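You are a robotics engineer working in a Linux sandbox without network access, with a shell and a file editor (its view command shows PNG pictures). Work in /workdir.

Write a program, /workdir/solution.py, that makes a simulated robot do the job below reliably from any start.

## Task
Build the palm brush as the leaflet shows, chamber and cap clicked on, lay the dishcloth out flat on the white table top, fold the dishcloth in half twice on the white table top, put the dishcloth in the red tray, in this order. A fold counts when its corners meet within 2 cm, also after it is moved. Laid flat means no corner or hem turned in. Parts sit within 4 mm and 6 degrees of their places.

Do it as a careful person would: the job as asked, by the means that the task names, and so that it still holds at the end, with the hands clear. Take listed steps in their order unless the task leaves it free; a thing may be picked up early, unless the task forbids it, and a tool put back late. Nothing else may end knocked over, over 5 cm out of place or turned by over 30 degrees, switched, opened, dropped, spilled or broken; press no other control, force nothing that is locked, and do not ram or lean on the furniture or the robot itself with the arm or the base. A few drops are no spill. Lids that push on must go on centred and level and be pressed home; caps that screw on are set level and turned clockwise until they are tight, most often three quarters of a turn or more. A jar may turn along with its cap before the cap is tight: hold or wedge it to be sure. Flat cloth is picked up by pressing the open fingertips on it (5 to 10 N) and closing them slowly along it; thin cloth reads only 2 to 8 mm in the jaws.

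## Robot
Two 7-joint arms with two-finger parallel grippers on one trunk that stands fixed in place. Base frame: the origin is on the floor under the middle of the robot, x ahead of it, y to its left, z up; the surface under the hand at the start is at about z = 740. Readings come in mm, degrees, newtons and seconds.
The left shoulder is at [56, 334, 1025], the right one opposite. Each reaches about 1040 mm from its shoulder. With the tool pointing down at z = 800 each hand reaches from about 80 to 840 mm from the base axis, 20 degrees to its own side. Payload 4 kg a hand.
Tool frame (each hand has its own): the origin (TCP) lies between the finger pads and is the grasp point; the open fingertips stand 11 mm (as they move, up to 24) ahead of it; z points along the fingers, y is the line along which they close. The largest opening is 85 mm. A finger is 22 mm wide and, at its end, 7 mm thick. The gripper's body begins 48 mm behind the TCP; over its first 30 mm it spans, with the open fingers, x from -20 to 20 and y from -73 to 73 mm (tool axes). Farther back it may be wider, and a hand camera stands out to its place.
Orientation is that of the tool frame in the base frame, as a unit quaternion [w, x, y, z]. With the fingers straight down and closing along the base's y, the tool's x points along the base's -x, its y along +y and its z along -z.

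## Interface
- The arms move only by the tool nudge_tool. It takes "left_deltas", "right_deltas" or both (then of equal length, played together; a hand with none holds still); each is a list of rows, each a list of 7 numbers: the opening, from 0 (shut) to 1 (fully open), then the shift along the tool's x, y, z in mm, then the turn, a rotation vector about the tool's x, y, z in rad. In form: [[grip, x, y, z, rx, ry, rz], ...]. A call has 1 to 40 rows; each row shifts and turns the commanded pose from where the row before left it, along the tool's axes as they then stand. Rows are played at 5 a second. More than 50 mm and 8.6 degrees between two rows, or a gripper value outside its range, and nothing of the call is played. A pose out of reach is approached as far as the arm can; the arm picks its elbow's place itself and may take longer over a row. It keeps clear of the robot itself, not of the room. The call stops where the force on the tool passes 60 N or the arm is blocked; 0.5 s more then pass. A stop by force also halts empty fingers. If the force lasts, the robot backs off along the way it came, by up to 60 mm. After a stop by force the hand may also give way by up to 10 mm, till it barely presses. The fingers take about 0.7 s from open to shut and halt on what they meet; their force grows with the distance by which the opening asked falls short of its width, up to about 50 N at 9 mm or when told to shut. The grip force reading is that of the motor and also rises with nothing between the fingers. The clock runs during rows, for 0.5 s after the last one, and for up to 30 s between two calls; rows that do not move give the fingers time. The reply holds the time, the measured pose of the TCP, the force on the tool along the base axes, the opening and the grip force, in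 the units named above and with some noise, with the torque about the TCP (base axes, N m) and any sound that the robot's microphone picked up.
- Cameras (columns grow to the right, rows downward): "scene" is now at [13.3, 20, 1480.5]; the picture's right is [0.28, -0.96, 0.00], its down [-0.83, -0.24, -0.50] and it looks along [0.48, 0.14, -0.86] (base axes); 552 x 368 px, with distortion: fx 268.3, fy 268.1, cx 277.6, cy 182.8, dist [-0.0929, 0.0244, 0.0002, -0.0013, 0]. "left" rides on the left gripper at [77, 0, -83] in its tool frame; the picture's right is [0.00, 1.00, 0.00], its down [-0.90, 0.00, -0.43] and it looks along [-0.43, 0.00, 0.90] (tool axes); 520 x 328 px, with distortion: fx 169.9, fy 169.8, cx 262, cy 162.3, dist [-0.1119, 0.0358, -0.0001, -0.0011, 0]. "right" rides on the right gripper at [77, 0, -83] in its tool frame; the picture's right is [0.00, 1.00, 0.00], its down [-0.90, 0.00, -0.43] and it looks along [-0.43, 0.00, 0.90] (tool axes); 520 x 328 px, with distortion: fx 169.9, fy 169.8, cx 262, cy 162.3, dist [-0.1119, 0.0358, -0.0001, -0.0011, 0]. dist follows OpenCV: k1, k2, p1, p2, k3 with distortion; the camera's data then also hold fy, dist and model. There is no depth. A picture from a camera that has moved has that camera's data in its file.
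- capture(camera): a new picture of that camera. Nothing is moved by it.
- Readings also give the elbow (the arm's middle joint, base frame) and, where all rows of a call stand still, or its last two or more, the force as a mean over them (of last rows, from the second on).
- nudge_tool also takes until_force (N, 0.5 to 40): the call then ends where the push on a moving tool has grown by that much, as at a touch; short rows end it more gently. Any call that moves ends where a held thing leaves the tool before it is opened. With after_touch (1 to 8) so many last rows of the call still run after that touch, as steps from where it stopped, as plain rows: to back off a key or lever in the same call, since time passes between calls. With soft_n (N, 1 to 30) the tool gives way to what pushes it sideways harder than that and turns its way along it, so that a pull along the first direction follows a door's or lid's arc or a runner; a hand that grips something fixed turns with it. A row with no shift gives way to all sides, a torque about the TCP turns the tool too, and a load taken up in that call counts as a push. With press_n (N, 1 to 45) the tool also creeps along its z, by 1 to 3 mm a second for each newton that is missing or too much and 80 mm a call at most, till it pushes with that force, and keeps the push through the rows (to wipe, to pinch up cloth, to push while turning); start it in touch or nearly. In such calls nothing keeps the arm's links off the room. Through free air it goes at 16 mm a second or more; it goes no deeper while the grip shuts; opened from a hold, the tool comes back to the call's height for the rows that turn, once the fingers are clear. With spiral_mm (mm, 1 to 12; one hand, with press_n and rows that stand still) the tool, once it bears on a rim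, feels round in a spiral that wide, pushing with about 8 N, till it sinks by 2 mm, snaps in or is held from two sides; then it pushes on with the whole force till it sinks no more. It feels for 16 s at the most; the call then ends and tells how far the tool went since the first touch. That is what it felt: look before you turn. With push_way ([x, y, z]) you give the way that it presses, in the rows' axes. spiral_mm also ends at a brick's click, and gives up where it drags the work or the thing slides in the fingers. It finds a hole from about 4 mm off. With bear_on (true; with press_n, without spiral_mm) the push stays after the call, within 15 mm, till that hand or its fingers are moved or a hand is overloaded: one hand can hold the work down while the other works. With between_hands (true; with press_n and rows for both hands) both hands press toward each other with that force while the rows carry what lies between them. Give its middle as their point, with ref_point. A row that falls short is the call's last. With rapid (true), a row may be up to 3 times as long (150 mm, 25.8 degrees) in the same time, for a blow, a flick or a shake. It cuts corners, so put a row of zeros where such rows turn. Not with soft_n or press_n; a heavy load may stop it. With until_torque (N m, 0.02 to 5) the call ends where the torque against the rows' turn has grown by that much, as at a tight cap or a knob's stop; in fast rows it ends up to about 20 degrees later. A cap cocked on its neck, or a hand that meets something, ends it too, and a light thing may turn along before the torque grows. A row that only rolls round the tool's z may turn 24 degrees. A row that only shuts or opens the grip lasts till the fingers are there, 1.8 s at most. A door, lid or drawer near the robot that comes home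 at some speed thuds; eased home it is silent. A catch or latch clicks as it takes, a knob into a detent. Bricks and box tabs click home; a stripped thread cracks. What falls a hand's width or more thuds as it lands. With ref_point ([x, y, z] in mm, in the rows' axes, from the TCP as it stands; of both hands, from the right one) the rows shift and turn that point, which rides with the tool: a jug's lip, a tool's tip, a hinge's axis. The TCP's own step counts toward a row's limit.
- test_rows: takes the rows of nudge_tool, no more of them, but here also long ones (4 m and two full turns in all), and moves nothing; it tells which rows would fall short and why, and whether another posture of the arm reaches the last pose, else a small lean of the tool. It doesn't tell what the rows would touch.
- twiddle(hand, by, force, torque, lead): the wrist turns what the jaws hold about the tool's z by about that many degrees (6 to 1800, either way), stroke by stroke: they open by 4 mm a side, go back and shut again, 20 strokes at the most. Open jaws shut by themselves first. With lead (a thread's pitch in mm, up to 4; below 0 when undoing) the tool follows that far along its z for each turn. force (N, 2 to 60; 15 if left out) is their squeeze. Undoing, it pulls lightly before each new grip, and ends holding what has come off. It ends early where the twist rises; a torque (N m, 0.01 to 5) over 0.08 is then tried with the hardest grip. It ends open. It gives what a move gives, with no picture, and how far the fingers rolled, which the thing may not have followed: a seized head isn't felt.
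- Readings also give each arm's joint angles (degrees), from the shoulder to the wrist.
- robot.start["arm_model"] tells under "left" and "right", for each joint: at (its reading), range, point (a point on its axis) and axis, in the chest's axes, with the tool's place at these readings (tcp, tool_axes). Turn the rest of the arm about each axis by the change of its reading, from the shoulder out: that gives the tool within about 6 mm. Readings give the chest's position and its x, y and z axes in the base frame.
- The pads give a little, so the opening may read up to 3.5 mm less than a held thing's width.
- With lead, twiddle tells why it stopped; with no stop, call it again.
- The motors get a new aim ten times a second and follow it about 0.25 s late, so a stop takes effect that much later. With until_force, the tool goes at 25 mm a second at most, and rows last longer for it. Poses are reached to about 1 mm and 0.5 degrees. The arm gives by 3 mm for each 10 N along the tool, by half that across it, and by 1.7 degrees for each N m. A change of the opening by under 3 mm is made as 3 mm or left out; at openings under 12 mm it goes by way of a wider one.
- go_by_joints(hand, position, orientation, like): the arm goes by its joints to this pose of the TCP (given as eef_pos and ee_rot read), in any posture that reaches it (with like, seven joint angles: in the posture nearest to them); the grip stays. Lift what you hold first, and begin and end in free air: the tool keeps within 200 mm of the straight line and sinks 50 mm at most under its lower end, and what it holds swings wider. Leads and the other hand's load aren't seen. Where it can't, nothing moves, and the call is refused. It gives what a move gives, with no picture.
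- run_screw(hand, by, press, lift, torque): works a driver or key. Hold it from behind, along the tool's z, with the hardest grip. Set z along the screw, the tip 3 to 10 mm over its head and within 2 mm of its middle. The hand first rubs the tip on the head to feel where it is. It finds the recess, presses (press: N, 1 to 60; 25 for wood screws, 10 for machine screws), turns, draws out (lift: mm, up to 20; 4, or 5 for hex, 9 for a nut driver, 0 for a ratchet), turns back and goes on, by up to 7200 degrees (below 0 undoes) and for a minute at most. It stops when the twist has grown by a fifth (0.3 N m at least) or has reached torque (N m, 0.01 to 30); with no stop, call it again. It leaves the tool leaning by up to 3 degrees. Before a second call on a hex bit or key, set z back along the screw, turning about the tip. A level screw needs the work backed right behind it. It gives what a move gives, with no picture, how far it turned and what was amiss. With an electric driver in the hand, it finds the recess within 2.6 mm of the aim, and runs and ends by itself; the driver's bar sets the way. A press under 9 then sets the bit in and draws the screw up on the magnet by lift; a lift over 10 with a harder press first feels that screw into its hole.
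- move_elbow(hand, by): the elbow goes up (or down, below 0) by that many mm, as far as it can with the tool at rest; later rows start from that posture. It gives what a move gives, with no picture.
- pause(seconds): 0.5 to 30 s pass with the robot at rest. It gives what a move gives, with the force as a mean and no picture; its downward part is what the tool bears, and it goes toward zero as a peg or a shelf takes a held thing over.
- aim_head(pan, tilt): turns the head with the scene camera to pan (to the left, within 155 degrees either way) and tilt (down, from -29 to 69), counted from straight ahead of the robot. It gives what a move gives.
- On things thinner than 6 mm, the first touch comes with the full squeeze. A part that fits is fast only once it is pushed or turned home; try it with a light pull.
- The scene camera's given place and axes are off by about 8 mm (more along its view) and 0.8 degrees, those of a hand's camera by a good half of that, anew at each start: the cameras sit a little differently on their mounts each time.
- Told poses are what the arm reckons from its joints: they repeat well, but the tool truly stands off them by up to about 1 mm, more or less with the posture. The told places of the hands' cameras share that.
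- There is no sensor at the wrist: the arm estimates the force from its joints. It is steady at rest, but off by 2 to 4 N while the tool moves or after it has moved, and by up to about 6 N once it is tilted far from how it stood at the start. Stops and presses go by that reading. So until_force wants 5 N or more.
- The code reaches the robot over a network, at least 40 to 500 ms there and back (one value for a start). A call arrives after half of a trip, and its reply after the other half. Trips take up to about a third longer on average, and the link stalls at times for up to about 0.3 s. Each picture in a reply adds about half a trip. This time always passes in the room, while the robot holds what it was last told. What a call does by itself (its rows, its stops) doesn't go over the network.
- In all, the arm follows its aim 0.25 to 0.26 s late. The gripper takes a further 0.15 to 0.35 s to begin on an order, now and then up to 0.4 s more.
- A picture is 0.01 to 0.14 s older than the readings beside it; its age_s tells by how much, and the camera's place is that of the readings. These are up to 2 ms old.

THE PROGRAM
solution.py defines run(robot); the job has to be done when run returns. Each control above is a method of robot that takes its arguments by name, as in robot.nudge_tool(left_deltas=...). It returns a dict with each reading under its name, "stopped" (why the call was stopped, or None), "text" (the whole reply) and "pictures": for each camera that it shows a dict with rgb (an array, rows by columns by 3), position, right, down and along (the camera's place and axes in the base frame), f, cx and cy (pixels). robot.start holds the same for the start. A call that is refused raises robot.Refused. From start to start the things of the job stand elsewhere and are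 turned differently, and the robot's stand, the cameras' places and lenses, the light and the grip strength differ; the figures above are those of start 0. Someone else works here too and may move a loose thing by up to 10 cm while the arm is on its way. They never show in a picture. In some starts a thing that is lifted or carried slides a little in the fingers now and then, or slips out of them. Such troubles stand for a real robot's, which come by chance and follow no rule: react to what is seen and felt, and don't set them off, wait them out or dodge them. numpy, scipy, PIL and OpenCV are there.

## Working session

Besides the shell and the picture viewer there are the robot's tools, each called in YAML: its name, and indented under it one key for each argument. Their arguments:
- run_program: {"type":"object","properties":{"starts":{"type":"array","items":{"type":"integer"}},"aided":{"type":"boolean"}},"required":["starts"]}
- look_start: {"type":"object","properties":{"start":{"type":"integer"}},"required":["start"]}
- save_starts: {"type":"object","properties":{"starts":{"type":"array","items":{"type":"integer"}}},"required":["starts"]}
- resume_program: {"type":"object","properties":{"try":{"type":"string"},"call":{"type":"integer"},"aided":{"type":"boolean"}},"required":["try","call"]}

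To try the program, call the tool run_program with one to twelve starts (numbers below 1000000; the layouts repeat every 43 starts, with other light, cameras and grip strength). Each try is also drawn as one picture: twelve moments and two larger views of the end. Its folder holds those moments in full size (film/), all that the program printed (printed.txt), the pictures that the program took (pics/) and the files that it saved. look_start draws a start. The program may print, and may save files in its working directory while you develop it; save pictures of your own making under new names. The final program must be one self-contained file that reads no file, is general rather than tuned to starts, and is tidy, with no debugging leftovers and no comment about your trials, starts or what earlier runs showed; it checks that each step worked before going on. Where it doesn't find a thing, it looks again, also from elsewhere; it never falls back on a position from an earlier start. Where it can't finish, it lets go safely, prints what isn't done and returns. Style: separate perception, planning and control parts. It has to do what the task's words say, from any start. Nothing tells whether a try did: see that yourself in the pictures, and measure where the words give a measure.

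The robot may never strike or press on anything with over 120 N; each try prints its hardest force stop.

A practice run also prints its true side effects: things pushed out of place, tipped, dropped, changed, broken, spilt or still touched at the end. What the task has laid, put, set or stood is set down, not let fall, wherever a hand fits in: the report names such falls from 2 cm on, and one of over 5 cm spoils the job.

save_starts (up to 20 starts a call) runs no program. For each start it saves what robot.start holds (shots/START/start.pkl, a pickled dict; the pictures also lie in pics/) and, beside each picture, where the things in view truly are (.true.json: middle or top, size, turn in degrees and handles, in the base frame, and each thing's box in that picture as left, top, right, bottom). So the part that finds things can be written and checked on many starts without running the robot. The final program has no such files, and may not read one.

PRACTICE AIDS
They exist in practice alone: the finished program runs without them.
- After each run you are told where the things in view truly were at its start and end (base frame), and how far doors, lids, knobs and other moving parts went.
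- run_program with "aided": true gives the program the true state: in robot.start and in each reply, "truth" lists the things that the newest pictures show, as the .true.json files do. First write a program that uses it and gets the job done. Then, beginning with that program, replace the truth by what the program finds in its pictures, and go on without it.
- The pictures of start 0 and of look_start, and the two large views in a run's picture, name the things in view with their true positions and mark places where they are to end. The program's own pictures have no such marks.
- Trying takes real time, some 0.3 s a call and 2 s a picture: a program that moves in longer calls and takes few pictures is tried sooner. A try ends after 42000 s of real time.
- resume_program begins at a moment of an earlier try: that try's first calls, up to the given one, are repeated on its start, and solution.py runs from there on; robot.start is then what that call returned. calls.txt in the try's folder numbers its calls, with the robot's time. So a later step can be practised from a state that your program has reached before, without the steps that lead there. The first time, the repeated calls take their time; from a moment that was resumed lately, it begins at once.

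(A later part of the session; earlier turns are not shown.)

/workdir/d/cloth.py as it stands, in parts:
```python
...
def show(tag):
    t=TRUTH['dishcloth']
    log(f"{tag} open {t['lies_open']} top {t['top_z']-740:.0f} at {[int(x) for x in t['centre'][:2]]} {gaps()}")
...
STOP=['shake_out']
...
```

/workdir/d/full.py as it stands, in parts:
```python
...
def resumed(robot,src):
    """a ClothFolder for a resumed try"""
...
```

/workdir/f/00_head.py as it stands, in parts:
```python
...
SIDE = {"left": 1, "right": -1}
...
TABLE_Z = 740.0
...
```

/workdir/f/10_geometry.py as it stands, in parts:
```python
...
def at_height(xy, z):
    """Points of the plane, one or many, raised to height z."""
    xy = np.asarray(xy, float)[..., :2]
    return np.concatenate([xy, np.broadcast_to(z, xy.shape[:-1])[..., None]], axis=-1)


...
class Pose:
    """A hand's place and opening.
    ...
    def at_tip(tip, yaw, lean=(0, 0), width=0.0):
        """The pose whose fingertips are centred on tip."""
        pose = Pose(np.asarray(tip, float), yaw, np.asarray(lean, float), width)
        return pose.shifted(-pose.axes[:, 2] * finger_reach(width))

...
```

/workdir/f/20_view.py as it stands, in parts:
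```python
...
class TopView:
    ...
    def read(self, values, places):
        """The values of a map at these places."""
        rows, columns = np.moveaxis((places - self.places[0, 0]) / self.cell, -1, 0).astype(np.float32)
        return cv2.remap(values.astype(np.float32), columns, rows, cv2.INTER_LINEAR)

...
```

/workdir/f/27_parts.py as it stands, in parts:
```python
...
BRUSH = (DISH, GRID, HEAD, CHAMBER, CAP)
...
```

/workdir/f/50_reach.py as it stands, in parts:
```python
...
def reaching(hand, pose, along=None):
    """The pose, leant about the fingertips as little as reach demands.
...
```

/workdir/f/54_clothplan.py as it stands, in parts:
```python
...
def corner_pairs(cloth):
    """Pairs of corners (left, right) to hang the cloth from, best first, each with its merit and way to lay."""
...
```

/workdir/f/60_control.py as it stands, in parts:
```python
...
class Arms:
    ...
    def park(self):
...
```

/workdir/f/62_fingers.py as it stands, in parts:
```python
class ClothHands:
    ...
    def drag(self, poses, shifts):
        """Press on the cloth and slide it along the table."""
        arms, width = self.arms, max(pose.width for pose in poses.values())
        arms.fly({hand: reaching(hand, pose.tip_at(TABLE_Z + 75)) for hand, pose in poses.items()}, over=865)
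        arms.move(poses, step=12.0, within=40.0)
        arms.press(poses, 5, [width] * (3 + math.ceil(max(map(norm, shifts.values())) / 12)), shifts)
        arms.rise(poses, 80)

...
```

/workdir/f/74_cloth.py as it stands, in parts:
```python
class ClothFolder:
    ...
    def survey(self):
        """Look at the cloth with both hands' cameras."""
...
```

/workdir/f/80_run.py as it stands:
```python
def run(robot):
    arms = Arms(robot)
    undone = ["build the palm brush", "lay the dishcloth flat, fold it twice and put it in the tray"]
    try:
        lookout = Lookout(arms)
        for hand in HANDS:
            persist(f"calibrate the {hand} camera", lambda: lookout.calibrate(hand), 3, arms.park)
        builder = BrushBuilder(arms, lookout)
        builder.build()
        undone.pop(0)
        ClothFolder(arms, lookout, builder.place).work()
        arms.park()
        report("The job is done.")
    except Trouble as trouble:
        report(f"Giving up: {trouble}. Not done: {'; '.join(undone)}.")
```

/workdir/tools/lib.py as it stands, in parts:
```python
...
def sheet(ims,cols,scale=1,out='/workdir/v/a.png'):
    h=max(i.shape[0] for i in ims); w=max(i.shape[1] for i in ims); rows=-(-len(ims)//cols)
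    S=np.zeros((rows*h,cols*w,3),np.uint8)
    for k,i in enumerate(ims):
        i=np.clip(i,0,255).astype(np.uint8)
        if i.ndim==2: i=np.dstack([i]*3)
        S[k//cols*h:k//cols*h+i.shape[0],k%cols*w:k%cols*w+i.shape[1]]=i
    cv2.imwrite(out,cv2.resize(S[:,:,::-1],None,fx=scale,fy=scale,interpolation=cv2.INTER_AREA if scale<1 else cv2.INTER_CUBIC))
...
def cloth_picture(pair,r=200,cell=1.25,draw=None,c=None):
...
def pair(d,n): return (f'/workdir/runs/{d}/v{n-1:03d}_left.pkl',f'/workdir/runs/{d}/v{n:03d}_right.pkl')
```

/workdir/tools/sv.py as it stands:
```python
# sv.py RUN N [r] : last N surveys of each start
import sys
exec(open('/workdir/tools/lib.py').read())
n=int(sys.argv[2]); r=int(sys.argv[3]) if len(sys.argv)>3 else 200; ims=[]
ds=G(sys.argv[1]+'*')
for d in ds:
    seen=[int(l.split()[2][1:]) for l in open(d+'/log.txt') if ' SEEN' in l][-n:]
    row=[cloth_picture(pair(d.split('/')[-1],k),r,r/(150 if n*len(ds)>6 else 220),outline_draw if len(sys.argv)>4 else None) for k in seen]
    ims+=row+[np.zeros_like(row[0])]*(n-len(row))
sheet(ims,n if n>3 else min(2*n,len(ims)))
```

run_program:
  starts: [31,29,8,25,24,7,27,26]
  aided: true

```text
start 31: the program ran to its end; ended at 321 s after 169 calls; force stops 0; side effects: none; picture: runs/070_start31/film.png
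truly, at the start (base frame, mm): drip dish middle [587.0, 86.0, 756.0], turned 0.0 degrees; drain grid middle [577.0, 191.0, 748.0], turned -119.0 degrees; bristle head middle [696.0, 87.0, 758.0], turned 53.0 degrees; soap chamber middle [610.0, -13.0, 759.0], turned -144.0 degrees; push cap middle [447.0, 219.0, 750.0], turned -142.0 degrees; dishcloth middle [566.0, -274.0, 759.0], its own corners [[537.0, -261.0, 741.0], [533.0, -343.0, 741.0], [664.0, -354.0, 741.0], [664.0, -174.0, 741.0]], 30% lying open; white table top top [610.0, 150.0, 740.0], turned 90.0 degrees; set tray top [406.0, 50.0, 744.0], turned -94.0 degrees; sandal soap middle [455.0, 315.0, 749.0], turned -81.0 degrees; rose soap middle [370.0, 315.0, 749.0], turned -95.0 degrees; sampler box right back ear middle [511.0, 414.0, 741.0], turned to 0.0 degrees (shut 90.0, open 0.0); sampler box right side middle [422.0, 414.0, 741.0], turned to -0.0 degrees (shut 90.0, open 0.0); sampler box right lid wing middle [598.0, 425.0, 741.0], turned to 0.0 degrees (shut 90.0, open 0.0); red tray middle [406.0, 50.0, 754.0], turned -94.0 degrees; sampler box right front ear middle [332.0, 414.0, 741.0], turned to -0.0 degrees (shut 90.0, open 0.0); sampler box back wall middle [511.0, 520.0, 741.0], turned to -0.0 degrees (shut 90.0, open 0.0)
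truly, at the end (base frame, mm): drip dish middle [587.0, 86.0, 756.0], turned 0.0 degrees; bristle head middle [589.0, 85.0, 782.0], turned 138.0 degrees; soap chamber middle [589.0, 85.0, 812.0], turned -137.0 degrees; push cap middle [589.0, 85.0, 835.0], turned -150.0 degrees; dishcloth middle [503.0, -220.0, 741.0], its own corners [[364.0, -63.0, 741.0], [349.0, -358.0, 741.0], [640.0, -372.0, 745.0], [656.0, -80.0, 743.0]], 99% lying open; white table top top [610.0, 150.0, 740.0], turned 90.0 degrees; set tray top [406.0, 50.0, 744.0], turned -94.0 degrees; sampler box left side middle [422.0, 626.0, 741.0], turned to -0.0 degrees (shut 90.0, open 0.0); sampler box left front ear middle [332.0, 626.0, 741.0], turned to -0.0 degrees (shut 90.0, open 0.0); sampler box middle [422.0, 520.0, 741.0], turned -90.0 degrees; sampler box front wall middle [333.0, 520.0, 741.0], turned to -0.0 degrees (shut 90.0, open 0.0); neem soap middle [415.0, 725.0, 749.0], turned -88.0 degrees; sampler box wall top middle [305.0, 520.0, 741.0], turned to -0.0 degrees (shut 90.0, open 0.0); lemon soap middle [330.0, 725.0, 749.0], turned -102.0 degrees; sampler box left back ear middle [511.0, 626.0, 741.0], turned to 0.0 degrees (shut 90.0, open 0.0); sampler box inner wall middle [277.0, 520.0, 741.0], turned to -0.0 degrees (shut 90.0, open 0.0)
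truly, parts that move: sampler box right back ear turns from 90 (shut) to 0 (open) degrees: 0 at the start, 0 to 0 on the way, 0 at the end; sampler box right side turns from 90 (shut) to 0 (open) degrees: -0 at the start, -0 to -0 on the way, -0 at the end; sampler box right lid wing turns from 90 (shut) to 0 (open) degrees: 0 at the start, 0 to 0 on the way, 0 at the end; sampler box right front ear turns from 90 (shut) to 0 (open) degrees: -0 at the start, -0 to -0 on the way, -0 at the end; sampler box back wall turns from 90 (shut) to 0 (open) degrees: -0 at the start, -0 to -0 on the way, -0 at the end; sampler box left side turns from 90 (shut) to 0 (open) degrees: -0 at the start, -0 to -0 on the way, -0 at the end; sampler box left front ear turns from 90 (shut) to 0 (open) degrees: -0 at the start, -0 to -0 on the way, -0 at the end; sampler box front wall turns from 90 (shut) to 0 (open) degrees: -0 at the start, -0 to -0 on the way, -0 at the end

start 29: the program ran to its end; ended at 133 s after 70 calls; force stops 0; side effects: none; picture: runs/070_start29/film.png
truly, at the start (base frame, mm): drip dish middle [519.0, 78.0, 756.0], turned -76.0 degrees; drain grid middle [657.0, 192.0, 748.0], turned 64.0 degrees; bristle head middle [525.0, 211.0, 758.0], turned -78.0 degrees; soap chamber middle [697.0, 296.0, 759.0], turned -105.0 degrees; push cap middle [663.0, 17.0, 750.0], turned 42.0 degrees; dishcloth middle [545.0, -290.0, 758.0], its own corners [[470.0, -266.0, 741.0], [529.0, -352.0, 741.0], [639.0, -289.0, 745.0], [550.0, -158.0, 741.0]], 29% lying open; white table top top [610.0, 150.0, 740.0], turned 90.0 degrees; set tray top [341.0, 113.0, 744.0], turned -96.0 degrees; sandal soap middle [455.0, 315.0, 749.0], turned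 -81.0 degrees; rose soap middle [370.0, 315.0, 749.0], turned -95.0 degrees; sampler box right side middle [422.0, 414.0, 741.0], turned to -0.0 degrees (shut 90.0, open 0.0); sampler box right back ear middle [511.0, 414.0, 741.0], turned to 0.0 degrees (shut 90.0, open 0.0); sampler box right front ear middle [332.0, 414.0, 741.0], turned to -0.0 degrees (shut 90.0, open 0.0); sampler box right lid wing middle [598.0, 425.0, 741.0], turned to 0.0 degrees (shut 90.0, open 0.0); red tray middle [341.0, 113.0, 754.0], turned -96.0 degrees; sampler box middle [422.0, 520.0, 741.0], turned -90.0 degrees
truly, at the end (base frame, mm): drip dish middle [519.0, 78.0, 756.0], turned -76.0 degrees; drain grid middle [519.0, 78.0, 756.0], turned 153.0 degrees; soap chamber middle [697.0, 296.0, 759.0], turned -105.0 degrees; dishcloth middle [545.0, -290.0, 758.0], its own corners [[470.0, -266.0, 741.0], [529.0, -352.0, 741.0], [639.0, -289.0, 745.0], [550.0, -158.0, 741.0]], 29% lying open; set tray top [341.0, 113.0, 744.0], turned -96.0 degrees; sweeper cover middle [580.0, -680.0, 757.0], turned -90.0 degrees; red tray middle [341.0, 113.0, 754.0], turned -96.0 degrees; dust pan middle [705.0, -680.0, 756.0], turned -90.0 degrees
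truly, parts that move: sampler box right side turns from 90 (shut) to 0 (open) degrees: -0 at the start, -0 to -0 on the way, -0 at the end; sampler box right back ear turns from 90 (shut) to 0 (open) degrees: 0 at the start, 0 to 0 on the way, 0 at the end; sampler box right front ear turns from 90 (shut) to 0 (open) degrees: -0 at the start, -0 to -0 on the way, -0 at the end; sampler box right lid wing turns from 90 (shut) to 0 (open) degrees: 0 at the start, 0 to 0 on the way, 0 at the end; sampler box left side turns from 90 (shut) to 0 (open) degrees: -0 at the start, -0 to -0 on the way, -0 at the end; sampler box left front ear turns from 90 (shut) to 0 (open) degrees: -0 at the start, -0 to -0 on the way, -0 at the end; sampler box front wall turns from 90 (shut) to 0 (open) degrees: -0 at the start, -0 to -0 on the way, -0 at the end; sampler box wall top turns from 90 (shut) to 0 (open) degrees: -0 at the start, -0 to -0 on the way, -0 at the end

start 8: the program ran to its end; ended at 290 s after 164 calls; force stops 0; side effects: none; picture: runs/070_start8/film.png
truly, at the start (base frame, mm): drip dish middle [572.0, 84.0, 756.0], turned 46.0 degrees; drain grid middle [724.0, 136.0, 748.0], turned 85.0 degrees; bristle head middle [627.0, -40.0, 758.0], turned -145.0 degrees; soap chamber middle [473.0, -97.0, 759.0], turned -10.0 degrees; push cap middle [602.0, 301.0, 750.0], turned -128.0 degrees; dishcloth middle [569.0, -280.0, 762.0], its own corners [[532.0, -222.0, 741.0], [527.0, -336.0, 746.0], [654.0, -329.0, 741.0], [658.0, -180.0, 754.0]], 25% lying open; white table top top [610.0, 150.0, 740.0], turned 90.0 degrees; set tray top [344.0, 89.0, 744.0], turned -94.0 degrees; sandal soap middle [455.0, 315.0, 749.0], turned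 -81.0 degrees; rose soap middle [370.0, 315.0, 749.0], turned -95.0 degrees; red tray middle [344.0, 89.0, 754.0], turned -94.0 degrees; sampler box right side middle [422.0, 414.0, 741.0], turned to -0.0 degrees (shut 90.0, open 0.0); sampler box right front ear middle [332.0, 414.0, 741.0], turned to -0.0 degrees (shut 90.0, open 0.0); sampler box right back ear middle [511.0, 414.0, 741.0], turned to 0.0 degrees (shut 90.0, open 0.0)
truly, at the end (base frame, mm): drip dish middle [572.0, 85.0, 756.0], turned 46.0 degrees; bristle head middle [572.0, 86.0, 782.0], turned -133.0 degrees; soap chamber middle [572.0, 86.0, 812.0], turned 10.0 degrees; push cap middle [572.0, 86.0, 835.0], turned -150.0 degrees; dishcloth middle [524.0, -196.0, 749.0], its own corners [[463.0, -138.0, 741.0], [362.0, -304.0, 741.0], [654.0, -329.0, 741.0], [638.0, -72.0, 741.0]], 73% lying open; white table top top [610.0, 150.0, 740.0], turned 90.0 degrees; set tray top [344.0, 89.0, 744.0], turned -94.0 degrees; sampler box left side middle [422.0, 626.0, 741.0], turned to -0.0 degrees (shut 90.0, open 0.0); sampler box left front ear middle [332.0, 626.0, 741.0], turned to -0.0 degrees (shut 90.0, open 0.0); sampler box middle [422.0, 520.0, 741.0], turned -90.0 degrees; sampler box front wall middle [333.0, 520.0, 741.0], turned to -0.0 degrees (shut 90.0, open 0.0); neem soap middle [415.0, 725.0, 749.0], turned -88.0 degrees; sampler box wall top middle [305.0, 520.0, 741.0], turned to -0.0 degrees (shut 90.0, open 0.0); sampler box left back ear middle [511.0, 626.0, 741.0], turned to 0.0 degrees (shut 90.0, open 0.0); lemon soap middle [330.0, 725.0, 749.0], turned -102.0 degrees; sampler box inner wall middle [277.0, 520.0, 741.0], turned to -0.0 degrees (shut 90.0, open 0.0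)
truly, parts that move: sampler box right side turns from 90 (shut) to 0 (open) degrees: -0 at the start, -0 to -0 on the way, -0 at the end; sampler box right front ear turns from 90 (shut) to 0 (open) degrees: -0 at the start, -0 to -0 on the way, -0 at the end; sampler box right back ear turns from 90 (shut) to 0 (open) degrees: 0 at the start, 0 to 0 on the way, 0 at the end; sampler box left side turns from 90 (shut) to 0 (open) degrees: -0 at the start, -0 to -0 on the way, -0 at the end; sampler box left front ear turns from 90 (shut) to 0 (open) degrees: -0 at the start, -0 to -0 on the way, -0 at the end; sampler box front wall turns from 90 (shut) to 0 (open) degrees: -0 at the start, -0 to -0 on the way, -0 at the end; sampler box wall top turns from 90 (shut) to 0 (open) degrees: -0 at the start, -0 to -0 on the way, -0 at the end; sampler box left back ear turns from 90 (shut) to 0 (open) degrees: 0 at the start, 0 to 0 on the way, 0 at the end

start 25: the program ran to its end; ended at 290 s after 178 calls; force stops 0; side effects: none; picture: runs/070_start25/film.png
truly, at the start (base frame, mm): drip dish middle [630.0, 40.0, 756.0], turned -74.0 degrees; drain grid middle [651.0, 238.0, 748.0], turned -43.0 degrees; bristle head middle [504.0, 68.0, 758.0], turned -110.0 degrees; soap chamber middle [547.0, 168.0, 759.0], turned -127.0 degrees; push cap middle [491.0, -38.0, 750.0], turned 128.0 degrees; dishcloth middle [565.0, -282.0, 761.0], its own corners [[509.0, -242.0, 741.0], [536.0, -343.0, 746.0], [641.0, -319.0, 741.0], [569.0, -166.0, 741.0]], 28% lying open; white table top top [610.0, 150.0, 740.0], turned 90.0 degrees; set tray top [336.0, 57.0, 744.0], turned -86.0 degrees; sandal soap middle [455.0, 315.0, 749.0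], turned -81.0 degrees; rose soap middle [370.0, 315.0, 749.0], turned -95.0 degrees; sampler box right back ear middle [511.0, 414.0, 741.0], turned to 0.0 degrees (shut 90.0, open 0.0); sampler box right side middle [422.0, 414.0, 741.0], turned to -0.0 degrees (shut 90.0, open 0.0); red tray middle [336.0, 57.0, 754.0], turned -86.0 degrees; sampler box right lid wing middle [598.0, 425.0, 741.0], turned to 0.0 degrees (shut 90.0, open 0.0); sampler box right front ear middle [332.0, 414.0, 741.0], turned to -0.0 degrees (shut 90.0, open 0.0); sampler box back wall middle [511.0, 520.0, 741.0], turned to -0.0 degrees (shut 90.0, open 0.0)
truly, at the end (base frame, mm): drip dish middle [627.0, 41.0, 756.0], turned -74.0 degrees; bristle head middle [626.0, 38.0, 782.0], turned -105.0 degrees; soap chamber middle [626.0, 38.0, 812.0], turned -134.0 degrees; push cap middle [626.0, 38.0, 835.0], turned 127.0 degrees; dishcloth middle [494.0, -224.0, 741.0], its own corners [[356.0, -70.0, 741.0], [341.0, -361.0, 741.0], [626.0, -375.0, 757.0], [649.0, -87.0, 741.0]], 98% lying open; white table top top [610.0, 150.0, 740.0], turned 90.0 degrees; set tray top [336.0, 57.0, 744.0], turned -86.0 degrees; sampler box left side middle [422.0, 626.0, 741.0], turned to -0.0 degrees (shut 90.0, open 0.0); sampler box left front ear middle [332.0, 626.0, 741.0], turned to -0.0 degrees (shut 90.0, open 0.0); sampler box middle [422.0, 520.0, 741.0], turned -90.0 degrees; sampler box front wall middle [333.0, 520.0, 741.0], turned to -0.0 degrees (shut 90.0, open 0.0); neem soap middle [415.0, 725.0, 749.0], turned -88.0 degrees; sampler box wall top middle [305.0, 520.0, 741.0], turned to -0.0 degrees (shut 90.0, open 0.0); lemon soap middle [330.0, 725.0, 749.0], turned -102.0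 degrees; sampler box left back ear middle [511.0, 626.0, 741.0], turned to 0.0 degrees (shut 90.0, open 0.0); sampler box inner wall middle [277.0, 520.0, 741.0], turned to -0.0 degrees (shut 90.0, open 0.0)
truly, parts that move: sampler box right back ear turns from 90 (shut) to 0 (open) degrees: 0 at the start, 0 to 0 on the way, 0 at the end; sampler box right side turns from 90 (shut) to 0 (open) degrees: -0 at the start, -0 to -0 on the way, -0 at the end; sampler box right lid wing turns from 90 (shut) to 0 (open) degrees: 0 at the start, 0 to 0 on the way, 0 at the end; sampler box right front ear turns from 90 (shut) to 0 (open) degrees: -0 at the start, -0 to -0 on the way, -0 at the end; sampler box back wall turns from 90 (shut) to 0 (open) degrees: -0 at the start, -0 to -0 on the way, -0 at the end; sampler box left side turns from 90 (shut) to 0 (open) degrees: -0 at the start, -0 to -0 on the way, -0 at the end; sampler box left front ear turns from 90 (shut) to 0 (open) degrees: -0 at the start, -0 to -0 on the way, -0 at the end; sampler box front wall turns from 90 (shut) to 0 (open) degrees: -0 at the start, -0 to -0 on the way, -0 at the end

start 24: the program ran to its end; ended at 317 s after 184 calls; force stops 0; side effects: none; picture: runs/070_start24/film.png
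truly, at the start (base frame, mm): drip dish middle [664.0, -18.0, 756.0], turned -145.0 degrees; drain grid middle [770.0, 142.0, 748.0], turned -13.0 degrees; bristle head middle [624.0, 108.0, 758.0], turned -137.0 degrees; soap chamber middle [615.0, 238.0, 759.0], turned -61.0 degrees; push cap middle [570.0, -61.0, 750.0], turned 135.0 degrees; dishcloth middle [623.0, -292.0, 759.0], its own corners [[588.0, -248.0, 741.0], [575.0, -349.0, 741.0], [675.0, -337.0, 741.0], [622.0, -191.0, 743.0]], 29% lying open; white table top top [660.0, 150.0, 740.0], turned 90.0 degrees; set tray top [400.0, 53.0, 744.0], turned -104.0 degrees; red tray middle [400.0, 53.0, 754.0], turned -104.0 degrees; rose soap middle [420.0, 315.0, 749.0], turned -95.0 degrees; sandal soap middle [505.0, 315.0, 749.0], turned -81.0 degrees; sampler box right side middle [472.0, 414.0, 741.0], turned to -0.0 degrees (shut 90.0, open 0.0); sampler box right front ear middle [382.0, 414.0, 741.0], turned to -0.0 degrees (shut 90.0, open 0.0); sampler box right back ear middle [561.0, 414.0, 741.0], turned to 0.0 degrees (shut 90.0, open 0.0)
truly, at the end (base frame, mm): drip dish middle [664.0, -18.0, 756.0], turned -145.0 degrees; bristle head middle [662.0, -19.0, 782.0], turned -145.0 degrees; soap chamber middle [662.0, -19.0, 812.0], turned -81.0 degrees; push cap middle [662.0, -19.0, 835.0], turned 135.0 degrees; dishcloth middle [523.0, -278.0, 749.0], its own corners [[426.0, -201.0, 741.0], [410.0, -347.0, 742.0], [645.0, -362.0, 741.0], [649.0, -127.0, 742.0]], 67% lying open; white table top top [660.0, 150.0, 740.0], turned 90.0 degrees; set tray top [400.0, 53.0, 744.0], turned -104.0 degrees; sampler box left front ear middle [382.0, 626.0, 741.0], turned to -0.0 degrees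 (shut 90.0, open 0.0); sampler box front wall middle [383.0, 520.0, 741.0], turned to -0.0 degrees (shut 90.0, open 0.0); sampler box left side middle [472.0, 626.0, 741.0], turned to -0.0 degrees (shut 90.0, open 0.0); sampler box wall top middle [355.0, 520.0, 741.0], turned to -0.0 degrees (shut 90.0, open 0.0); sampler box inner wall middle [327.0, 520.0, 741.0], turned to -0.0 degrees (shut 90.0, open 0.0); lemon soap middle [380.0, 725.0, 749.0], turned -102.0 degrees; sampler box middle [472.0, 520.0, 741.0], turned -90.0 degrees; neem soap middle [465.0, 725.0, 749.0], turned -88.0 degrees; sampler box left back ear middle [561.0, 626.0, 741.0], turned to 0.0 degrees (shut 90.0, open 0.0)
truly, parts that move: sampler box right side turns from 90 (shut) to 0 (open) degrees: -0 at the start, -0 to -0 on the way, -0 at the end; sampler box right front ear turns from 90 (shut) to 0 (open) degrees: -0 at the start, -0 to -0 on the way, -0 at the end; sampler box right back ear turns from 90 (shut) to 0 (open) degrees: 0 at the start, 0 to 0 on the way, 0 at the end; sampler box left front ear turns from 90 (shut) to 0 (open) degrees: -0 at the start, -0 to -0 on the way, -0 at the end; sampler box front wall turns from 90 (shut) to 0 (open) degrees: -0 at the start, -0 to -0 on the way, -0 at the end; sampler box left side turns from 90 (shut) to 0 (open) degrees: -0 at the start, -0 to -0 on the way, -0 at the end; sampler box wall top turns from 90 (shut) to 0 (open) degrees: -0 at the start, -0 to -0 on the way, -0 at the end; sampler box inner wall turns from 90 (shut) to 0 (open) degrees: -0 at the start, -0 to -0 on the way, -0 at the end

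start 7: the program ran to its end; ended at 297 s after 160 calls; force stops 0; side effects: none; picture: runs/070_start7/film.png
truly, at the start (base frame, mm): drip dish middle [537.0, -63.0, 756.0], turned 146.0 degrees; drain grid middle [649.0, 302.0, 748.0], turned -134.0 degrees; bristle head middle [510.0, 210.0, 758.0], turned 90.0 degrees; soap chamber middle [589.0, 201.0, 759.0], turned -138.0 degrees; push cap middle [681.0, 70.0, 750.0], turned 1.0 degrees; dishcloth middle [611.0, -288.0, 758.0], its own corners [[567.0, -252.0, 741.0], [554.0, -343.0, 741.0], [673.0, -333.0, 741.0], [633.0, -177.0, 741.0]], 30% lying open; white table top top [610.0, 150.0, 740.0], turned 90.0 degrees; set tray top [343.0, 69.0, 744.0], turned -90.0 degrees; sandal soap middle [455.0, 315.0, 749.0], turned -81.0 degrees; rose soap middle [370.0, 315.0, 749.0], turned -95.0 degrees; sampler box right back ear middle [511.0, 414.0, 741.0], turned to 0.0 degrees (shut 90.0, open 0.0); sampler box right lid wing middle [598.0, 425.0, 741.0], turned to 0.0 degrees (shut 90.0, open 0.0); sampler box right side middle [422.0, 414.0, 741.0], turned to -0.0 degrees (shut 90.0, open 0.0); red tray middle [343.0, 69.0, 754.0], turned -90.0 degrees; sampler box right front ear middle [332.0, 414.0, 741.0], turned to -0.0 degrees (shut 90.0, open 0.0); sampler box back wall middle [511.0, 520.0, 741.0], turned to -0.0 degrees (shut 90.0, open 0.0)
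truly, at the end (base frame, mm): drip dish middle [537.0, -63.0, 756.0], turned 146.0 degrees; bristle head middle [536.0, -64.0, 782.0], turned 66.0 degrees; soap chamber middle [536.0, -64.0, 812.0], turned -164.0 degrees; push cap middle [536.0, -64.0, 835.0], turned -15.0 degrees; dishcloth middle [490.0, -281.0, 741.0], its own corners [[347.0, -128.0, 741.0], [341.0, -420.0, 741.0], [627.0, -428.0, 757.0], [640.0, -140.0, 741.0]], 99% lying open; white table top top [610.0, 150.0, 740.0], turned 90.0 degrees; set tray top [343.0, 69.0, 744.0], turned -90.0 degrees; sampler box left side middle [422.0, 626.0, 741.0], turned to -0.0 degrees (shut 90.0, open 0.0); sampler box left front ear middle [332.0, 626.0, 741.0], turned to -0.0 degrees (shut 90.0, open 0.0); sampler box middle [422.0, 520.0, 741.0], turned -90.0 degrees; sampler box front wall middle [333.0, 520.0, 741.0], turned to -0.0 degrees (shut 90.0, open 0.0); neem soap middle [415.0, 725.0, 749.0], turned -88.0 degrees; sampler box wall top middle [305.0, 520.0, 741.0], turned to -0.0 degrees (shut 90.0, open 0.0); lemon soap middle [330.0, 725.0, 749.0], turned -102.0 degrees; sampler box left back ear middle [511.0, 626.0, 741.0], turned to 0.0 degrees (shut 90.0, open 0.0); sampler box inner wall middle [277.0, 520.0, 741.0], turned to -0.0 degrees (shut 90.0, open 0.0)
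truly, parts that move: sampler box right back ear turns from 90 (shut) to 0 (open) degrees: 0 at the start, 0 to 0 on the way, 0 at the end; sampler box right lid wing turns from 90 (shut) to 0 (open) degrees: 0 at the start, 0 to 0 on the way, 0 at the end; sampler box right side turns from 90 (shut) to 0 (open) degrees: -0 at the start, -0 to -0 on the way, -0 at the end; sampler box right front ear turns from 90 (shut) to 0 (open) degrees: -0 at the start, -0 to -0 on the way, -0 at the end; sampler box back wall turns from 90 (shut) to 0 (open) degrees: -0 at the start, -0 to -0 on the way, -0 at the end; sampler box left side turns from 90 (shut) to 0 (open) degrees: -0 at the start, -0 to -0 on the way, -0 at the end; sampler box left front ear turns from 90 (shut) to 0 (open) degrees: -0 at the start, -0 to -0 on the way, -0 at the end; sampler box front wall turns from 90 (shut) to 0 (open) degrees: -0 at the start, -0 to -0 on the way, -0 at the end

start 27: the program ran to its end; ended at 352 s after 167 calls; force stops 0; side effects: none; picture: runs/070_start27/film.png
truly, at the start (base frame, mm): drip dish middle [586.0, 307.0, 756.0], turned 157.0 degrees; drain grid middle [555.0, 148.0, 748.0], turned 34.0 degrees; bristle head middle [580.0, -83.0, 758.0], turned -71.0 degrees; soap chamber middle [673.0, -64.0, 759.0], turned 173.0 degrees; push cap middle [639.0, 84.0, 750.0], turned 35.0 degrees; dishcloth middle [572.0, -280.0, 760.0], its own corners [[528.0, -221.0, 741.0], [527.0, -333.0, 741.0], [617.0, -345.0, 741.0], [595.0, -170.0, 741.0]], 29% lying open; white table top top [610.0, 150.0, 740.0], turned 90.0 degrees; set tray top [370.0, 0.0, 744.0], turned -69.0 degrees; sandal soap middle [455.0, 315.0, 749.0], turned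 -81.0 degrees; rose soap middle [370.0, 315.0, 749.0], turned -95.0 degrees; sampler box right back ear middle [511.0, 414.0, 741.0], turned to 0.0 degrees (shut 90.0, open 0.0); sampler box right side middle [422.0, 414.0, 741.0], turned to -0.0 degrees (shut 90.0, open 0.0); sampler box right front ear middle [332.0, 414.0, 741.0], turned to -0.0 degrees (shut 90.0, open 0.0); sampler box right lid wing middle [598.0, 425.0, 741.0], turned to 0.0 degrees (shut 90.0, open 0.0); red tray middle [370.0, 0.0, 754.0], turned -69.0 degrees; sampler box back wall middle [511.0, 520.0, 741.0], turned to -0.0 degrees (shut 90.0, open 0.0)
truly, at the end (base frame, mm): drip dish middle [587.0, 307.0, 756.0], turned 157.0 degrees; bristle head middle [590.0, 307.0, 782.0], turned -35.0 degrees; soap chamber middle [590.0, 307.0, 812.0], turned -171.0 degrees; push cap middle [590.0, 307.0, 835.0], turned 56.0 degrees; dishcloth middle [495.0, -294.0, 751.0], its own corners [[428.0, -214.0, 741.0], [404.0, -357.0, 741.0], [546.0, -376.0, 741.0], [647.0, -173.0, 741.0]], 59% lying open; white table top top [610.0, 150.0, 740.0], turned 90.0 degrees; set tray top [370.0, 0.0, 744.0], turned -69.0 degrees; sampler box left side middle [422.0, 626.0, 741.0], turned to -0.0 degrees (shut 90.0, open 0.0); sampler box left front ear middle [332.0, 626.0, 741.0], turned to -0.0 degrees (shut 90.0, open 0.0); sampler box middle [422.0, 520.0, 741.0], turned -90.0 degrees; sampler box front wall middle [333.0, 520.0, 741.0], turned to -0.0 degrees (shut 90.0, open 0.0); neem soap middle [415.0, 725.0, 749.0], turned -88.0 degrees; sampler box wall top middle [305.0, 520.0, 741.0], turned to -0.0 degrees (shut 90.0, open 0.0); lemon soap middle [330.0, 725.0, 749.0], turned -102.0 degrees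; sampler box left back ear middle [511.0, 626.0, 741.0], turned to 0.0 degrees (shut 90.0, open 0.0); sampler box inner wall middle [277.0, 520.0, 741.0], turned to -0.0 degrees (shut 90.0, open 0.0)
truly, parts that move: sampler box right back ear turns from 90 (shut) to 0 (open) degrees: 0 at the start, 0 to 0 on the way, 0 at the end; sampler box right side turns from 90 (shut) to 0 (open) degrees: -0 at the start, -0 to -0 on the way, -0 at the end; sampler box right front ear turns from 90 (shut) to 0 (open) degrees: -0 at the start, -0 to -0 on the way, -0 at the end; sampler box right lid wing turns from 90 (shut) to 0 (open) degrees: 0 at the start, 0 to 0 on the way, 0 at the end; sampler box back wall turns from 90 (shut) to 0 (open) degrees: -0 at the start, -0 to -0 on the way, -0 at the end; sampler box left side turns from 90 (shut) to 0 (open) degrees: -0 at the start, -0 to -0 on the way, -0 at the end; sampler box left front ear turns from 90 (shut) to 0 (open) degrees: -0 at the start, -0 to -0 on the way, -0 at the end; sampler box front wall turns from 90 (shut) to 0 (open) degrees: -0 at the start, -0 to -0 on the way, -0 at the end

start 26: the program ran to its end; ended at 405 s after 240 calls; force stops 0; side effects: none; picture: runs/070_start26/film.png
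truly, at the start (base frame, mm): drip dish middle [713.0, -61.0, 756.0], turned 73.0 degrees; drain grid middle [721.0, 154.0, 748.0], turned -48.0 degrees; bristle head middle [586.0, 106.0, 758.0], turned 47.0 degrees; soap chamber middle [686.0, 34.0, 759.0], turned 94.0 degrees; push cap middle [579.0, -6.0, 750.0], turned -152.0 degrees; dishcloth middle [640.0, -312.0, 758.0], its own corners [[597.0, -284.0, 741.0], [600.0, -374.0, 741.0], [710.0, -378.0, 741.0], [631.0, -215.0, 741.0]], 32% lying open; white table top top [660.0, 100.0, 740.0], turned 90.0 degrees; set tray top [408.0, -65.0, 744.0], turned -95.0 degrees; red tray middle [408.0, -65.0, 754.0], turned -95.0 degrees; rose soap middle [420.0, 265.0, 749.0], turned -95.0 degrees; sandal soap middle [505.0, 265.0, 749.0], turned -81.0 degrees; sampler box right side middle [472.0, 364.0, 741.0], turned to -0.0 degrees (shut 90.0, open 0.0); sampler box right front ear middle [382.0, 364.0, 741.0], turned to -0.0 degrees (shut 90.0, open 0.0); sampler box right back ear middle [561.0, 364.0, 741.0], turned to 0.0 degrees (shut 90.0, open 0.0)
truly, at the end (base frame, mm): drip dish middle [717.0, -59.0, 756.0], turned 74.0 degrees; drain grid middle [717.0, -58.0, 756.0], turned -76.0 degrees; bristle head middle [719.0, -60.0, 782.0], turned 31.0 degrees; soap chamber middle [719.0, -60.0, 812.0], turned 104.0 degrees; push cap middle [718.0, -60.0, 836.0], turned -161.0 degrees; dishcloth middle [640.0, -312.0, 758.0], its own corners [[597.0, -284.0, 741.0], [600.0, -374.0, 741.0], [710.0, -378.0, 741.0], [631.0, -215.0, 741.0]], 32% lying open; white table top top [660.0, 100.0, 740.0], turned 90.0 degrees; set tray top [408.0, -65.0, 744.0], turned -95.0 degrees; brush leaflet middle [892.0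, -69.0, 873.0], turned -89.0 degrees; red tray middle [408.0, -65.0, 754.0], turned -95.0 degrees; sampler box left front ear middle [382.0, 576.0, 741.0], turned to -0.0 degrees (shut 90.0, open 0.0); lemon soap middle [380.0, 675.0, 749.0], turned -102.0 degrees; neem soap middle [465.0, 675.0, 749.0], turned -88.0 degrees; sampler box left side middle [472.0, 576.0, 741.0], turned to -0.0 degrees (shut 90.0, open 0.0); sampler box front wall middle [383.0, 470.0, 741.0], turned to -0.0 degrees (shut 90.0, open 0.0); sampler box wall top middle [355.0, 470.0, 741.0], turned to -0.0 degrees (shut 90.0, open 0.0)
truly, parts that move: sampler box right side turns from 90 (shut) to 0 (open) degrees: -0 at the start, -0 to -0 on the way, -0 at the end; sampler box right front ear turns from 90 (shut) to 0 (open) degrees: -0 at the start, -0 to -0 on the way, -0 at the end; sampler box right back ear turns from 90 (shut) to 0 (open) degrees: 0 at the start, 0 to 0 on the way, 0 at the end; sampler box left front ear turns from 90 (shut) to 0 (open) degrees: -0 at the start, -0 to -0 on the way, -0 at the end; sampler box left side turns from 90 (shut) to 0 (open) degrees: -0 at the start, -0 to -0 on the way, -0 at the end; sampler box front wall turns from 90 (shut) to 0 (open) degrees: -0 at the start, -0 to -0 on the way, -0 at the end; sampler box wall top turns from 90 (shut) to 0 (open) degrees: -0 at the start, -0 to -0 on the way, -0 at the end; sampler box inner wall turns from 90 (shut) to 0 (open) degrees: -0 at the start, -0 to -0 on the way, -0 at the end
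```

```bash
cd /workdir && tools/lg 070 "BRUSH|SEEN|take|draw |dishcloth|fit the|Giving|! " 14 | grep -v "heard" | sed 's/ at \[[^]]*\]//' | cut -c1-130; python tools/sv.py 070 4 180
```

```text
== 070_start24
74 c38 v16 fit the drain grid: the fingers missed the drain grid
238 c140 v33 BRUSH [(0.0, 756, 0), (1.0, 756, 0), (2.2, 782, 0), (2.2, 812, 0), (2.2, 835, 0)]
255 c148 v35 SEEN open 0.31 top 41 gaps [61, 47, 0] [-167, -11, 0]
255 c148 v35    draw c3 d12 [92 69] c2 d14 [ 25 -53] True
269 c155 v37 SEEN open 0.51 top 42 sides [191, 124, 190, 236] z [1, 1, 1, 2]
269 c155 v37    draw c3 d9 [25  9] c2 d23 [28 -7] True
282 c162 v39 SEEN open 0.58 top 39 sides [217, 131, 205, 237] z [1, 1, 1, 2]
282 c162 v39    draw c3 d10 [25  5] c2 d23 [ 25 -12] True
292 c169 v41 SEEN open 0.61 top 37 sides [234, 131, 224, 235] z [1, 1, 1, 2]
292 c169 v41    draw c3 d12 [13 10] c2 d19 [  6 -13] True
302 c176 v43 SEEN open 0.67 top 34 sides [236, 149, 228, 235] z [1, 2, 1, 2]
302 c176 v43    draw c3 d10 [-2  0] c2 d22 [  8 -20] True
== 070_start25
72 c41 v15 fit the drain grid: the drain grid did not go in
221 c145 v32 BRUSH [(0.0, 756, 0), (1.0, 756, 0), (3.2, 782, 0), (3.2, 812, 0), (3.2, 835, 0)]
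238 c153 v34 SEEN open 0.32 top 54 sides [113, 126, 131, 198] z [1, 9, 1, 1]
238 c153 v34    draw c3 d8 [-124   68] c1 d65 [-25 -45] True
249 c160 v36 SEEN open 0.6 top 36 sides [187, 118, 211, 294] z [1, 3, 5, 1]
249 c160 v36    take c3 d5 q1.0 deep c2 d1 q1.0 shal way -1
285 c177 v38 SEEN open 0.98 top 17 sides [293, 291, 285, 289] z [1, 1, 17, 1]
== 070_start26
216 c119 v27   ! ['stopped in row 7 (right hand): the arm was blocked (hand on something outside); the commanded pose is now the m
223 c124 v28 fit the push cap: the push cap did not click
262 c148 v30   ! ['stopped in row 7 (right hand): the arm was blocked (hand on something outside); the commanded pose is now the m
268 c153 v31 fit the push cap: the push cap did not click
308 c178 v33   ! ['stopped in row 7 (right hand): the arm was blocked (hand on something outside); the commanded pose is now the m
314 c183 v34 fit the push cap: the push cap did not click
353 c207 v36   ! ['stopped in row 7 (right hand): the arm was blocked (hand on something outside); the commanded pose is now the m
359 c212 v37 fit the push cap: the push cap did not click
398 c235 v39   ! ['stopped in row 7 (right hand): the arm was blocked (hand on something outside); the commanded pose is now the m
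404 c240 v40 fit the push cap: the push cap did not click
404 c240 v40 Giving up: could not fit the push cap. Not done: build the palm brush; lay the dishcloth flat, fold it twice and put 
== 070_start27
238 c123 v30 BRUSH [(0.0, 756, 0), (0.0, 756, 0), (3.0, 782, 0), (3.0, 812, 0), (3.0, 835, 0)]
257 c131 v32 SEEN open 0.34 top 55 sides [139, 119, 114, 151] z [1, 1, 1, 1]
257 c131 v32    draw c3 d10 [53 21] c2 d35 [  25 -103] True
278 c138 v34 SEEN open 0.5 top 51 sides [204, 122, 123, 222] z [1, 1, 1, 1]
278 c138 v34    draw c3 d8 [25  3] c2 d37 [ 40 -33] True
293 c145 v36 SEEN open 0.54 top 51 sides [223, 125, 125, 226] z [1, 1, 1, 1]
293 c145 v36    draw c3 d9 [25  1] c2 d37 [ 64 -34] True
310 c152 v38 SEEN open 0.56 top 46 sides [224, 135, 133, 229] z [1, 1, 1, 1]
310 c152 v38    draw c3 d10 [15  1] c2 d38 [ 70 -42] True
327 c159 v40 SEEN open 0.59 top 44 sides [223, 145, 142, 230] z [1, 1, 1, 1]
327 c159 v40    draw c3 d9 [0 2] c2 d34 [ 67 -46] True
345 c166 v42 SEEN open 0.59 top 44 sides [222, 145, 143, 226] z [1, 1, 1, 1]
== 070_start29
84 c44 v16 fit the drain grid: the drain grid is not where it was seen
86 c46 v17 fit the drain grid: the drain grid is not where it was seen
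102 c54 v21 fit the drain grid: the drain grid is not where it was seen
116 c62 v25 fit the drain grid: the drain grid is not where it was seen
133 c70 v29 fit the drain grid: the drain grid is not where it was seen
133 c70 v29 Giving up: could not fit the drain grid. Not done: build the palm brush; lay the dishcloth flat, fold it twice and put
== 070_start31
74 c35 v14 fit the drain grid: the fingers missed the drain grid
244 c136 v31 BRUSH [(0.0, 756, 0), (1.0, 756, 0), (2.2, 782, 0), (2.2, 812, 0), (2.2, 835, 0)]
262 c144 v33 SEEN open 0.37 top 50 sides [168, 81, 150, 181] z [1, 2, 1, 1]
262 c144 v33    draw c3 d14 [25 84] c2 d10 [ 29 -19] True
277 c151 v35 SEEN open 0.56 top 54 gaps [-39, -66, 1] [-12, -291, 0]
277 c151 v35    take c3 d3 q1.0 deep c2 d4 q1.0 shal way -1
316 c168 v37 SEEN open 0.99 top 7 sides [292, 295, 291, 292] z [1, 1, 5, 3]
== 070_start7
205 c120 v29 BRUSH [(0.0, 756, 0), (1.4, 756, 0), (1.4, 782, 0), (1.4, 812, 0), (1.4, 835, 0)]
225 c128 v31 SEEN open 0.34 top 52 sides [115, 95, 172, 206] z [1, 1, 10, 1]
225 c128 v31    draw c3 d15 [107  44] c2 d9 [ 25 -57] True
241 c135 v33 SEEN open 0.42 top 54 sides [118, 98, 198, 256] z [1, 1, 6, 1]
241 c135 v33    draw c3 d12 [120  38] c2 d9 [ 25 -13] True
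253 c142 v35 SEEN open 0.66 top 52 sides [241, 94, 226, 291] z [1, 1, 6, 2]
253 c142 v35    take c3 d3 q1.0 deep c2 d3 q1.0 shal way -1
292 c159 v37 SEEN open 0.99 top 17 sides [293, 292, 286, 288] z [1, 1, 17, 1]
== 070_start8
200 c120 v29 BRUSH [(0.0, 756, 0), (1.0, 756, 0), (1.0, 782, 0), (1.0, 812, 0), (1.0, 835, 0)]
218 c128 v31 SEEN open 0.28 top 50 sides [161, 129, 132, 171] z [1, 2, 1, 18]
218 c128 v31    draw c3 d16 [ 25 130] c2 d12 [57 11] True
234 c135 v33 SEEN open 0.54 top 56 sides [198, 131, 225, 259] z [1, 1, 1, 6]
234 c135 v33    draw c3 d14 [59 10] c2 d9 [ 25 -22] True
247 c142 v35 SEEN open 0.68 top 44 sides [193, 188, 294, 254] z [1, 1, 1, 1]
247 c142 v35    draw c3 d17 [24  3] c2 d9 [  3 -34] True
260 c149 v37 SEEN open 0.72 top 41 sides [190, 190, 292, 260] z [1, 1, 1, 1]
260 c149 v37    draw c3 d15 [8 0] c2 d9 [ -2 -29] True
272 c156 v39 SEEN open 0.72 top 41 sides [192, 192, 292, 258] z [1, 1, 1, 1]
272 c156 v39    draw c3 d18 [-1  6] c2 d8 [ -3 -29] True
285 c163 v41 SEEN open 0.73 top 39 sides [187, 194, 293, 257] z [1, 1, 1, 1]Traceback (most recent call last):
  File "/workdir/tools/sv.py", line 9, in <module>
    ims+=row+[np.zeros_like(row[0])]*(n-len(row))
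                            ~~~^^^
IndexError: list index out of range
```

View /workdir/v/a.png

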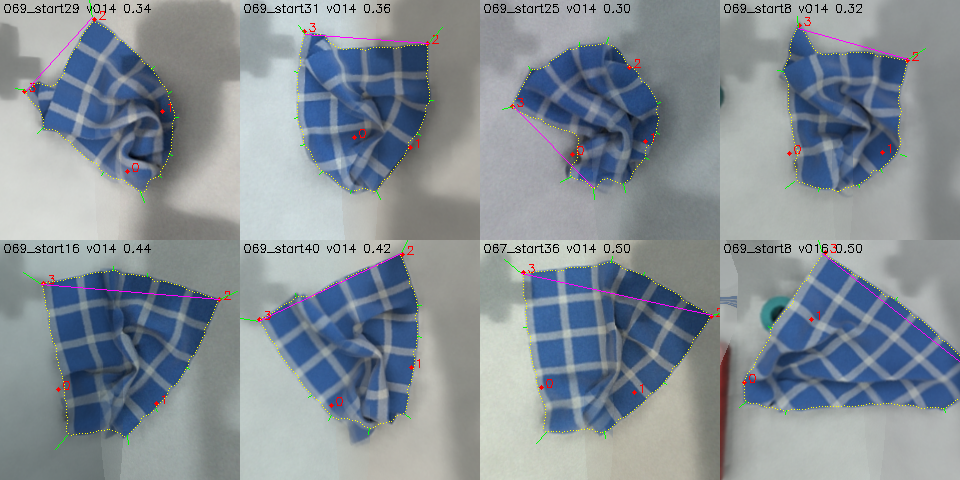

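```bash
cd /workdir && sed -i 's/^    row=\[cloth/    if not seen: continue\n    row=[cloth/' tools/sv.py && python - <<'E'
exec(open('/workdir/tools/lib.py').read())
L=[('070_start24',35),('070_start24',37),('070_start24',43),('070_start27',32),('070_start27',34),('070_start27',42),('070_start8',33),('070_start8',35),('070_start8',41),('070_start7',33),('070_start7',37),('070_start25',38)]
sheet([cloth_picture(pair(d,n),180,180/135,outline_draw) for d,n in L],3)
E
```

```text
(no output)
```

View /workdir/v/a.png

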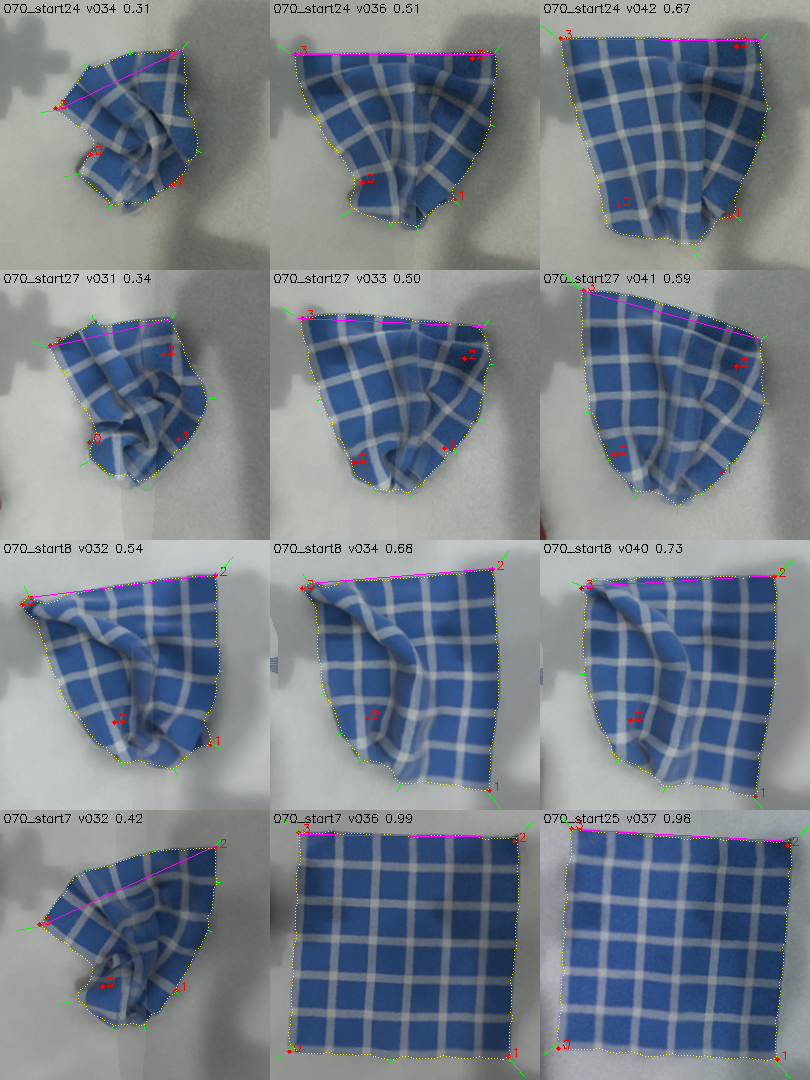

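```bash
cd /workdir
cat > d/t3.py <<'E'
def run(robot):
    F=resumed(robot,'070'); A=F.arms
    def one(hand,p,shift):
        A.park()
        F.hands.drag({hand:reaching(hand,Pose.at_tip(at_height(p,TABLE_Z+12),SIDE[hand]*120,width=0.))},{hand:np.array(shift,float)})
        F.expected=None; c=F.survey(); show('SEEN'); return c
    c=F.survey(); show('SEEN')
    a,b=corner_pairs(c)[0][2]
    c=one('right',c.centre,[-60,-90])
    a,b=corner_pairs(c)[0][2]
    c=one('left',a.place-a.outward*14,[20,170])
E
./mk cloth full t3
```

```text
(no output)
```

resume_program:
  try: "070_start24"
  call: 155
  aided: true

```text
start 24: the program ran to its end; ended at 322 s after 24 calls; force stops 0; side effects: none; picture: runs/071_start24/film.png
truly, at the start (base frame, mm): drip dish middle [664.0, -18.0, 756.0], turned -145.0 degrees; drain grid middle [770.0, 142.0, 748.0], turned -13.0 degrees; bristle head middle [624.0, 108.0, 758.0], turned -137.0 degrees; soap chamber middle [615.0, 238.0, 759.0], turned -61.0 degrees; push cap middle [570.0, -61.0, 750.0], turned 135.0 degrees; dishcloth middle [623.0, -292.0, 759.0], its own corners [[588.0, -248.0, 741.0], [575.0, -349.0, 741.0], [675.0, -337.0, 741.0], [622.0, -191.0, 743.0]], 29% lying open; white table top top [660.0, 150.0, 740.0], turned 90.0 degrees; set tray top [400.0, 53.0, 744.0], turned -104.0 degrees; red tray middle [400.0, 53.0, 754.0], turned -104.0 degrees; rose soap middle [420.0, 315.0, 749.0], turned -95.0 degrees; sandal soap middle [505.0, 315.0, 749.0], turned -81.0 degrees; sampler box right side middle [472.0, 414.0, 741.0], turned to -0.0 degrees (shut 90.0, open 0.0); sampler box right front ear middle [382.0, 414.0, 741.0], turned to -0.0 degrees (shut 90.0, open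 0.0); sampler box right back ear middle [561.0, 414.0, 741.0], turned to 0.0 degrees (shut 90.0, open 0.0)
truly, at the end (base frame, mm): drip dish middle [664.0, -18.0, 756.0], turned -145.0 degrees; bristle head middle [662.0, -19.0, 782.0], turned -145.0 degrees; soap chamber middle [662.0, -19.0, 812.0], turned -81.0 degrees; push cap middle [662.0, -19.0, 835.0], turned 135.0 degrees; dishcloth middle [476.0, -248.0, 743.0], its own corners [[362.0, -161.0, 741.0], [373.0, -426.0, 741.0], [625.0, -301.0, 741.0], [577.0, -67.0, 743.0]], 93% lying open; white table top top [660.0, 150.0, 740.0], turned 90.0 degrees; set tray top [400.0, 53.0, 744.0], turned -104.0 degrees; red tray middle [400.0, 53.0, 754.0], turned -104.0 degrees; sweeper cover middle [630.0, -680.0, 757.0], turned -90.0 degrees; dust pan middle [755.0, -680.0, 756.0], turned -90.0 degrees; sandal soap middle [505.0, 315.0, 749.0], turned -81.0 degrees
truly, parts that move: sampler box right side turns from 90 (shut) to 0 (open) degrees: -0 at the start, -0 to -0 on the way, -0 at the end; sampler box right front ear turns from 90 (shut) to 0 (open) degrees: -0 at the start, -0 to -0 on the way, -0 at the end; sampler box right back ear turns from 90 (shut) to 0 (open) degrees: 0 at the start, 0 to 0 on the way, 0 at the end; sampler box left front ear turns from 90 (shut) to 0 (open) degrees: -0 at the start, -0 to -0 on the way, -0 at the end; sampler box front wall turns from 90 (shut) to 0 (open) degrees: -0 at the start, -0 to -0 on the way, -0 at the end; sampler box left side turns from 90 (shut) to 0 (open) degrees: -0 at the start, -0 to -0 on the way, -0 at the end; sampler box wall top turns from 90 (shut) to 0 (open) degrees: -0 at the start, -0 to -0 on the way, -0 at the end; sampler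 box inner wall turns from 90 (shut) to 0 (open) degrees: -0 at the start, -0 to -0 on the way, -0 at the end
```

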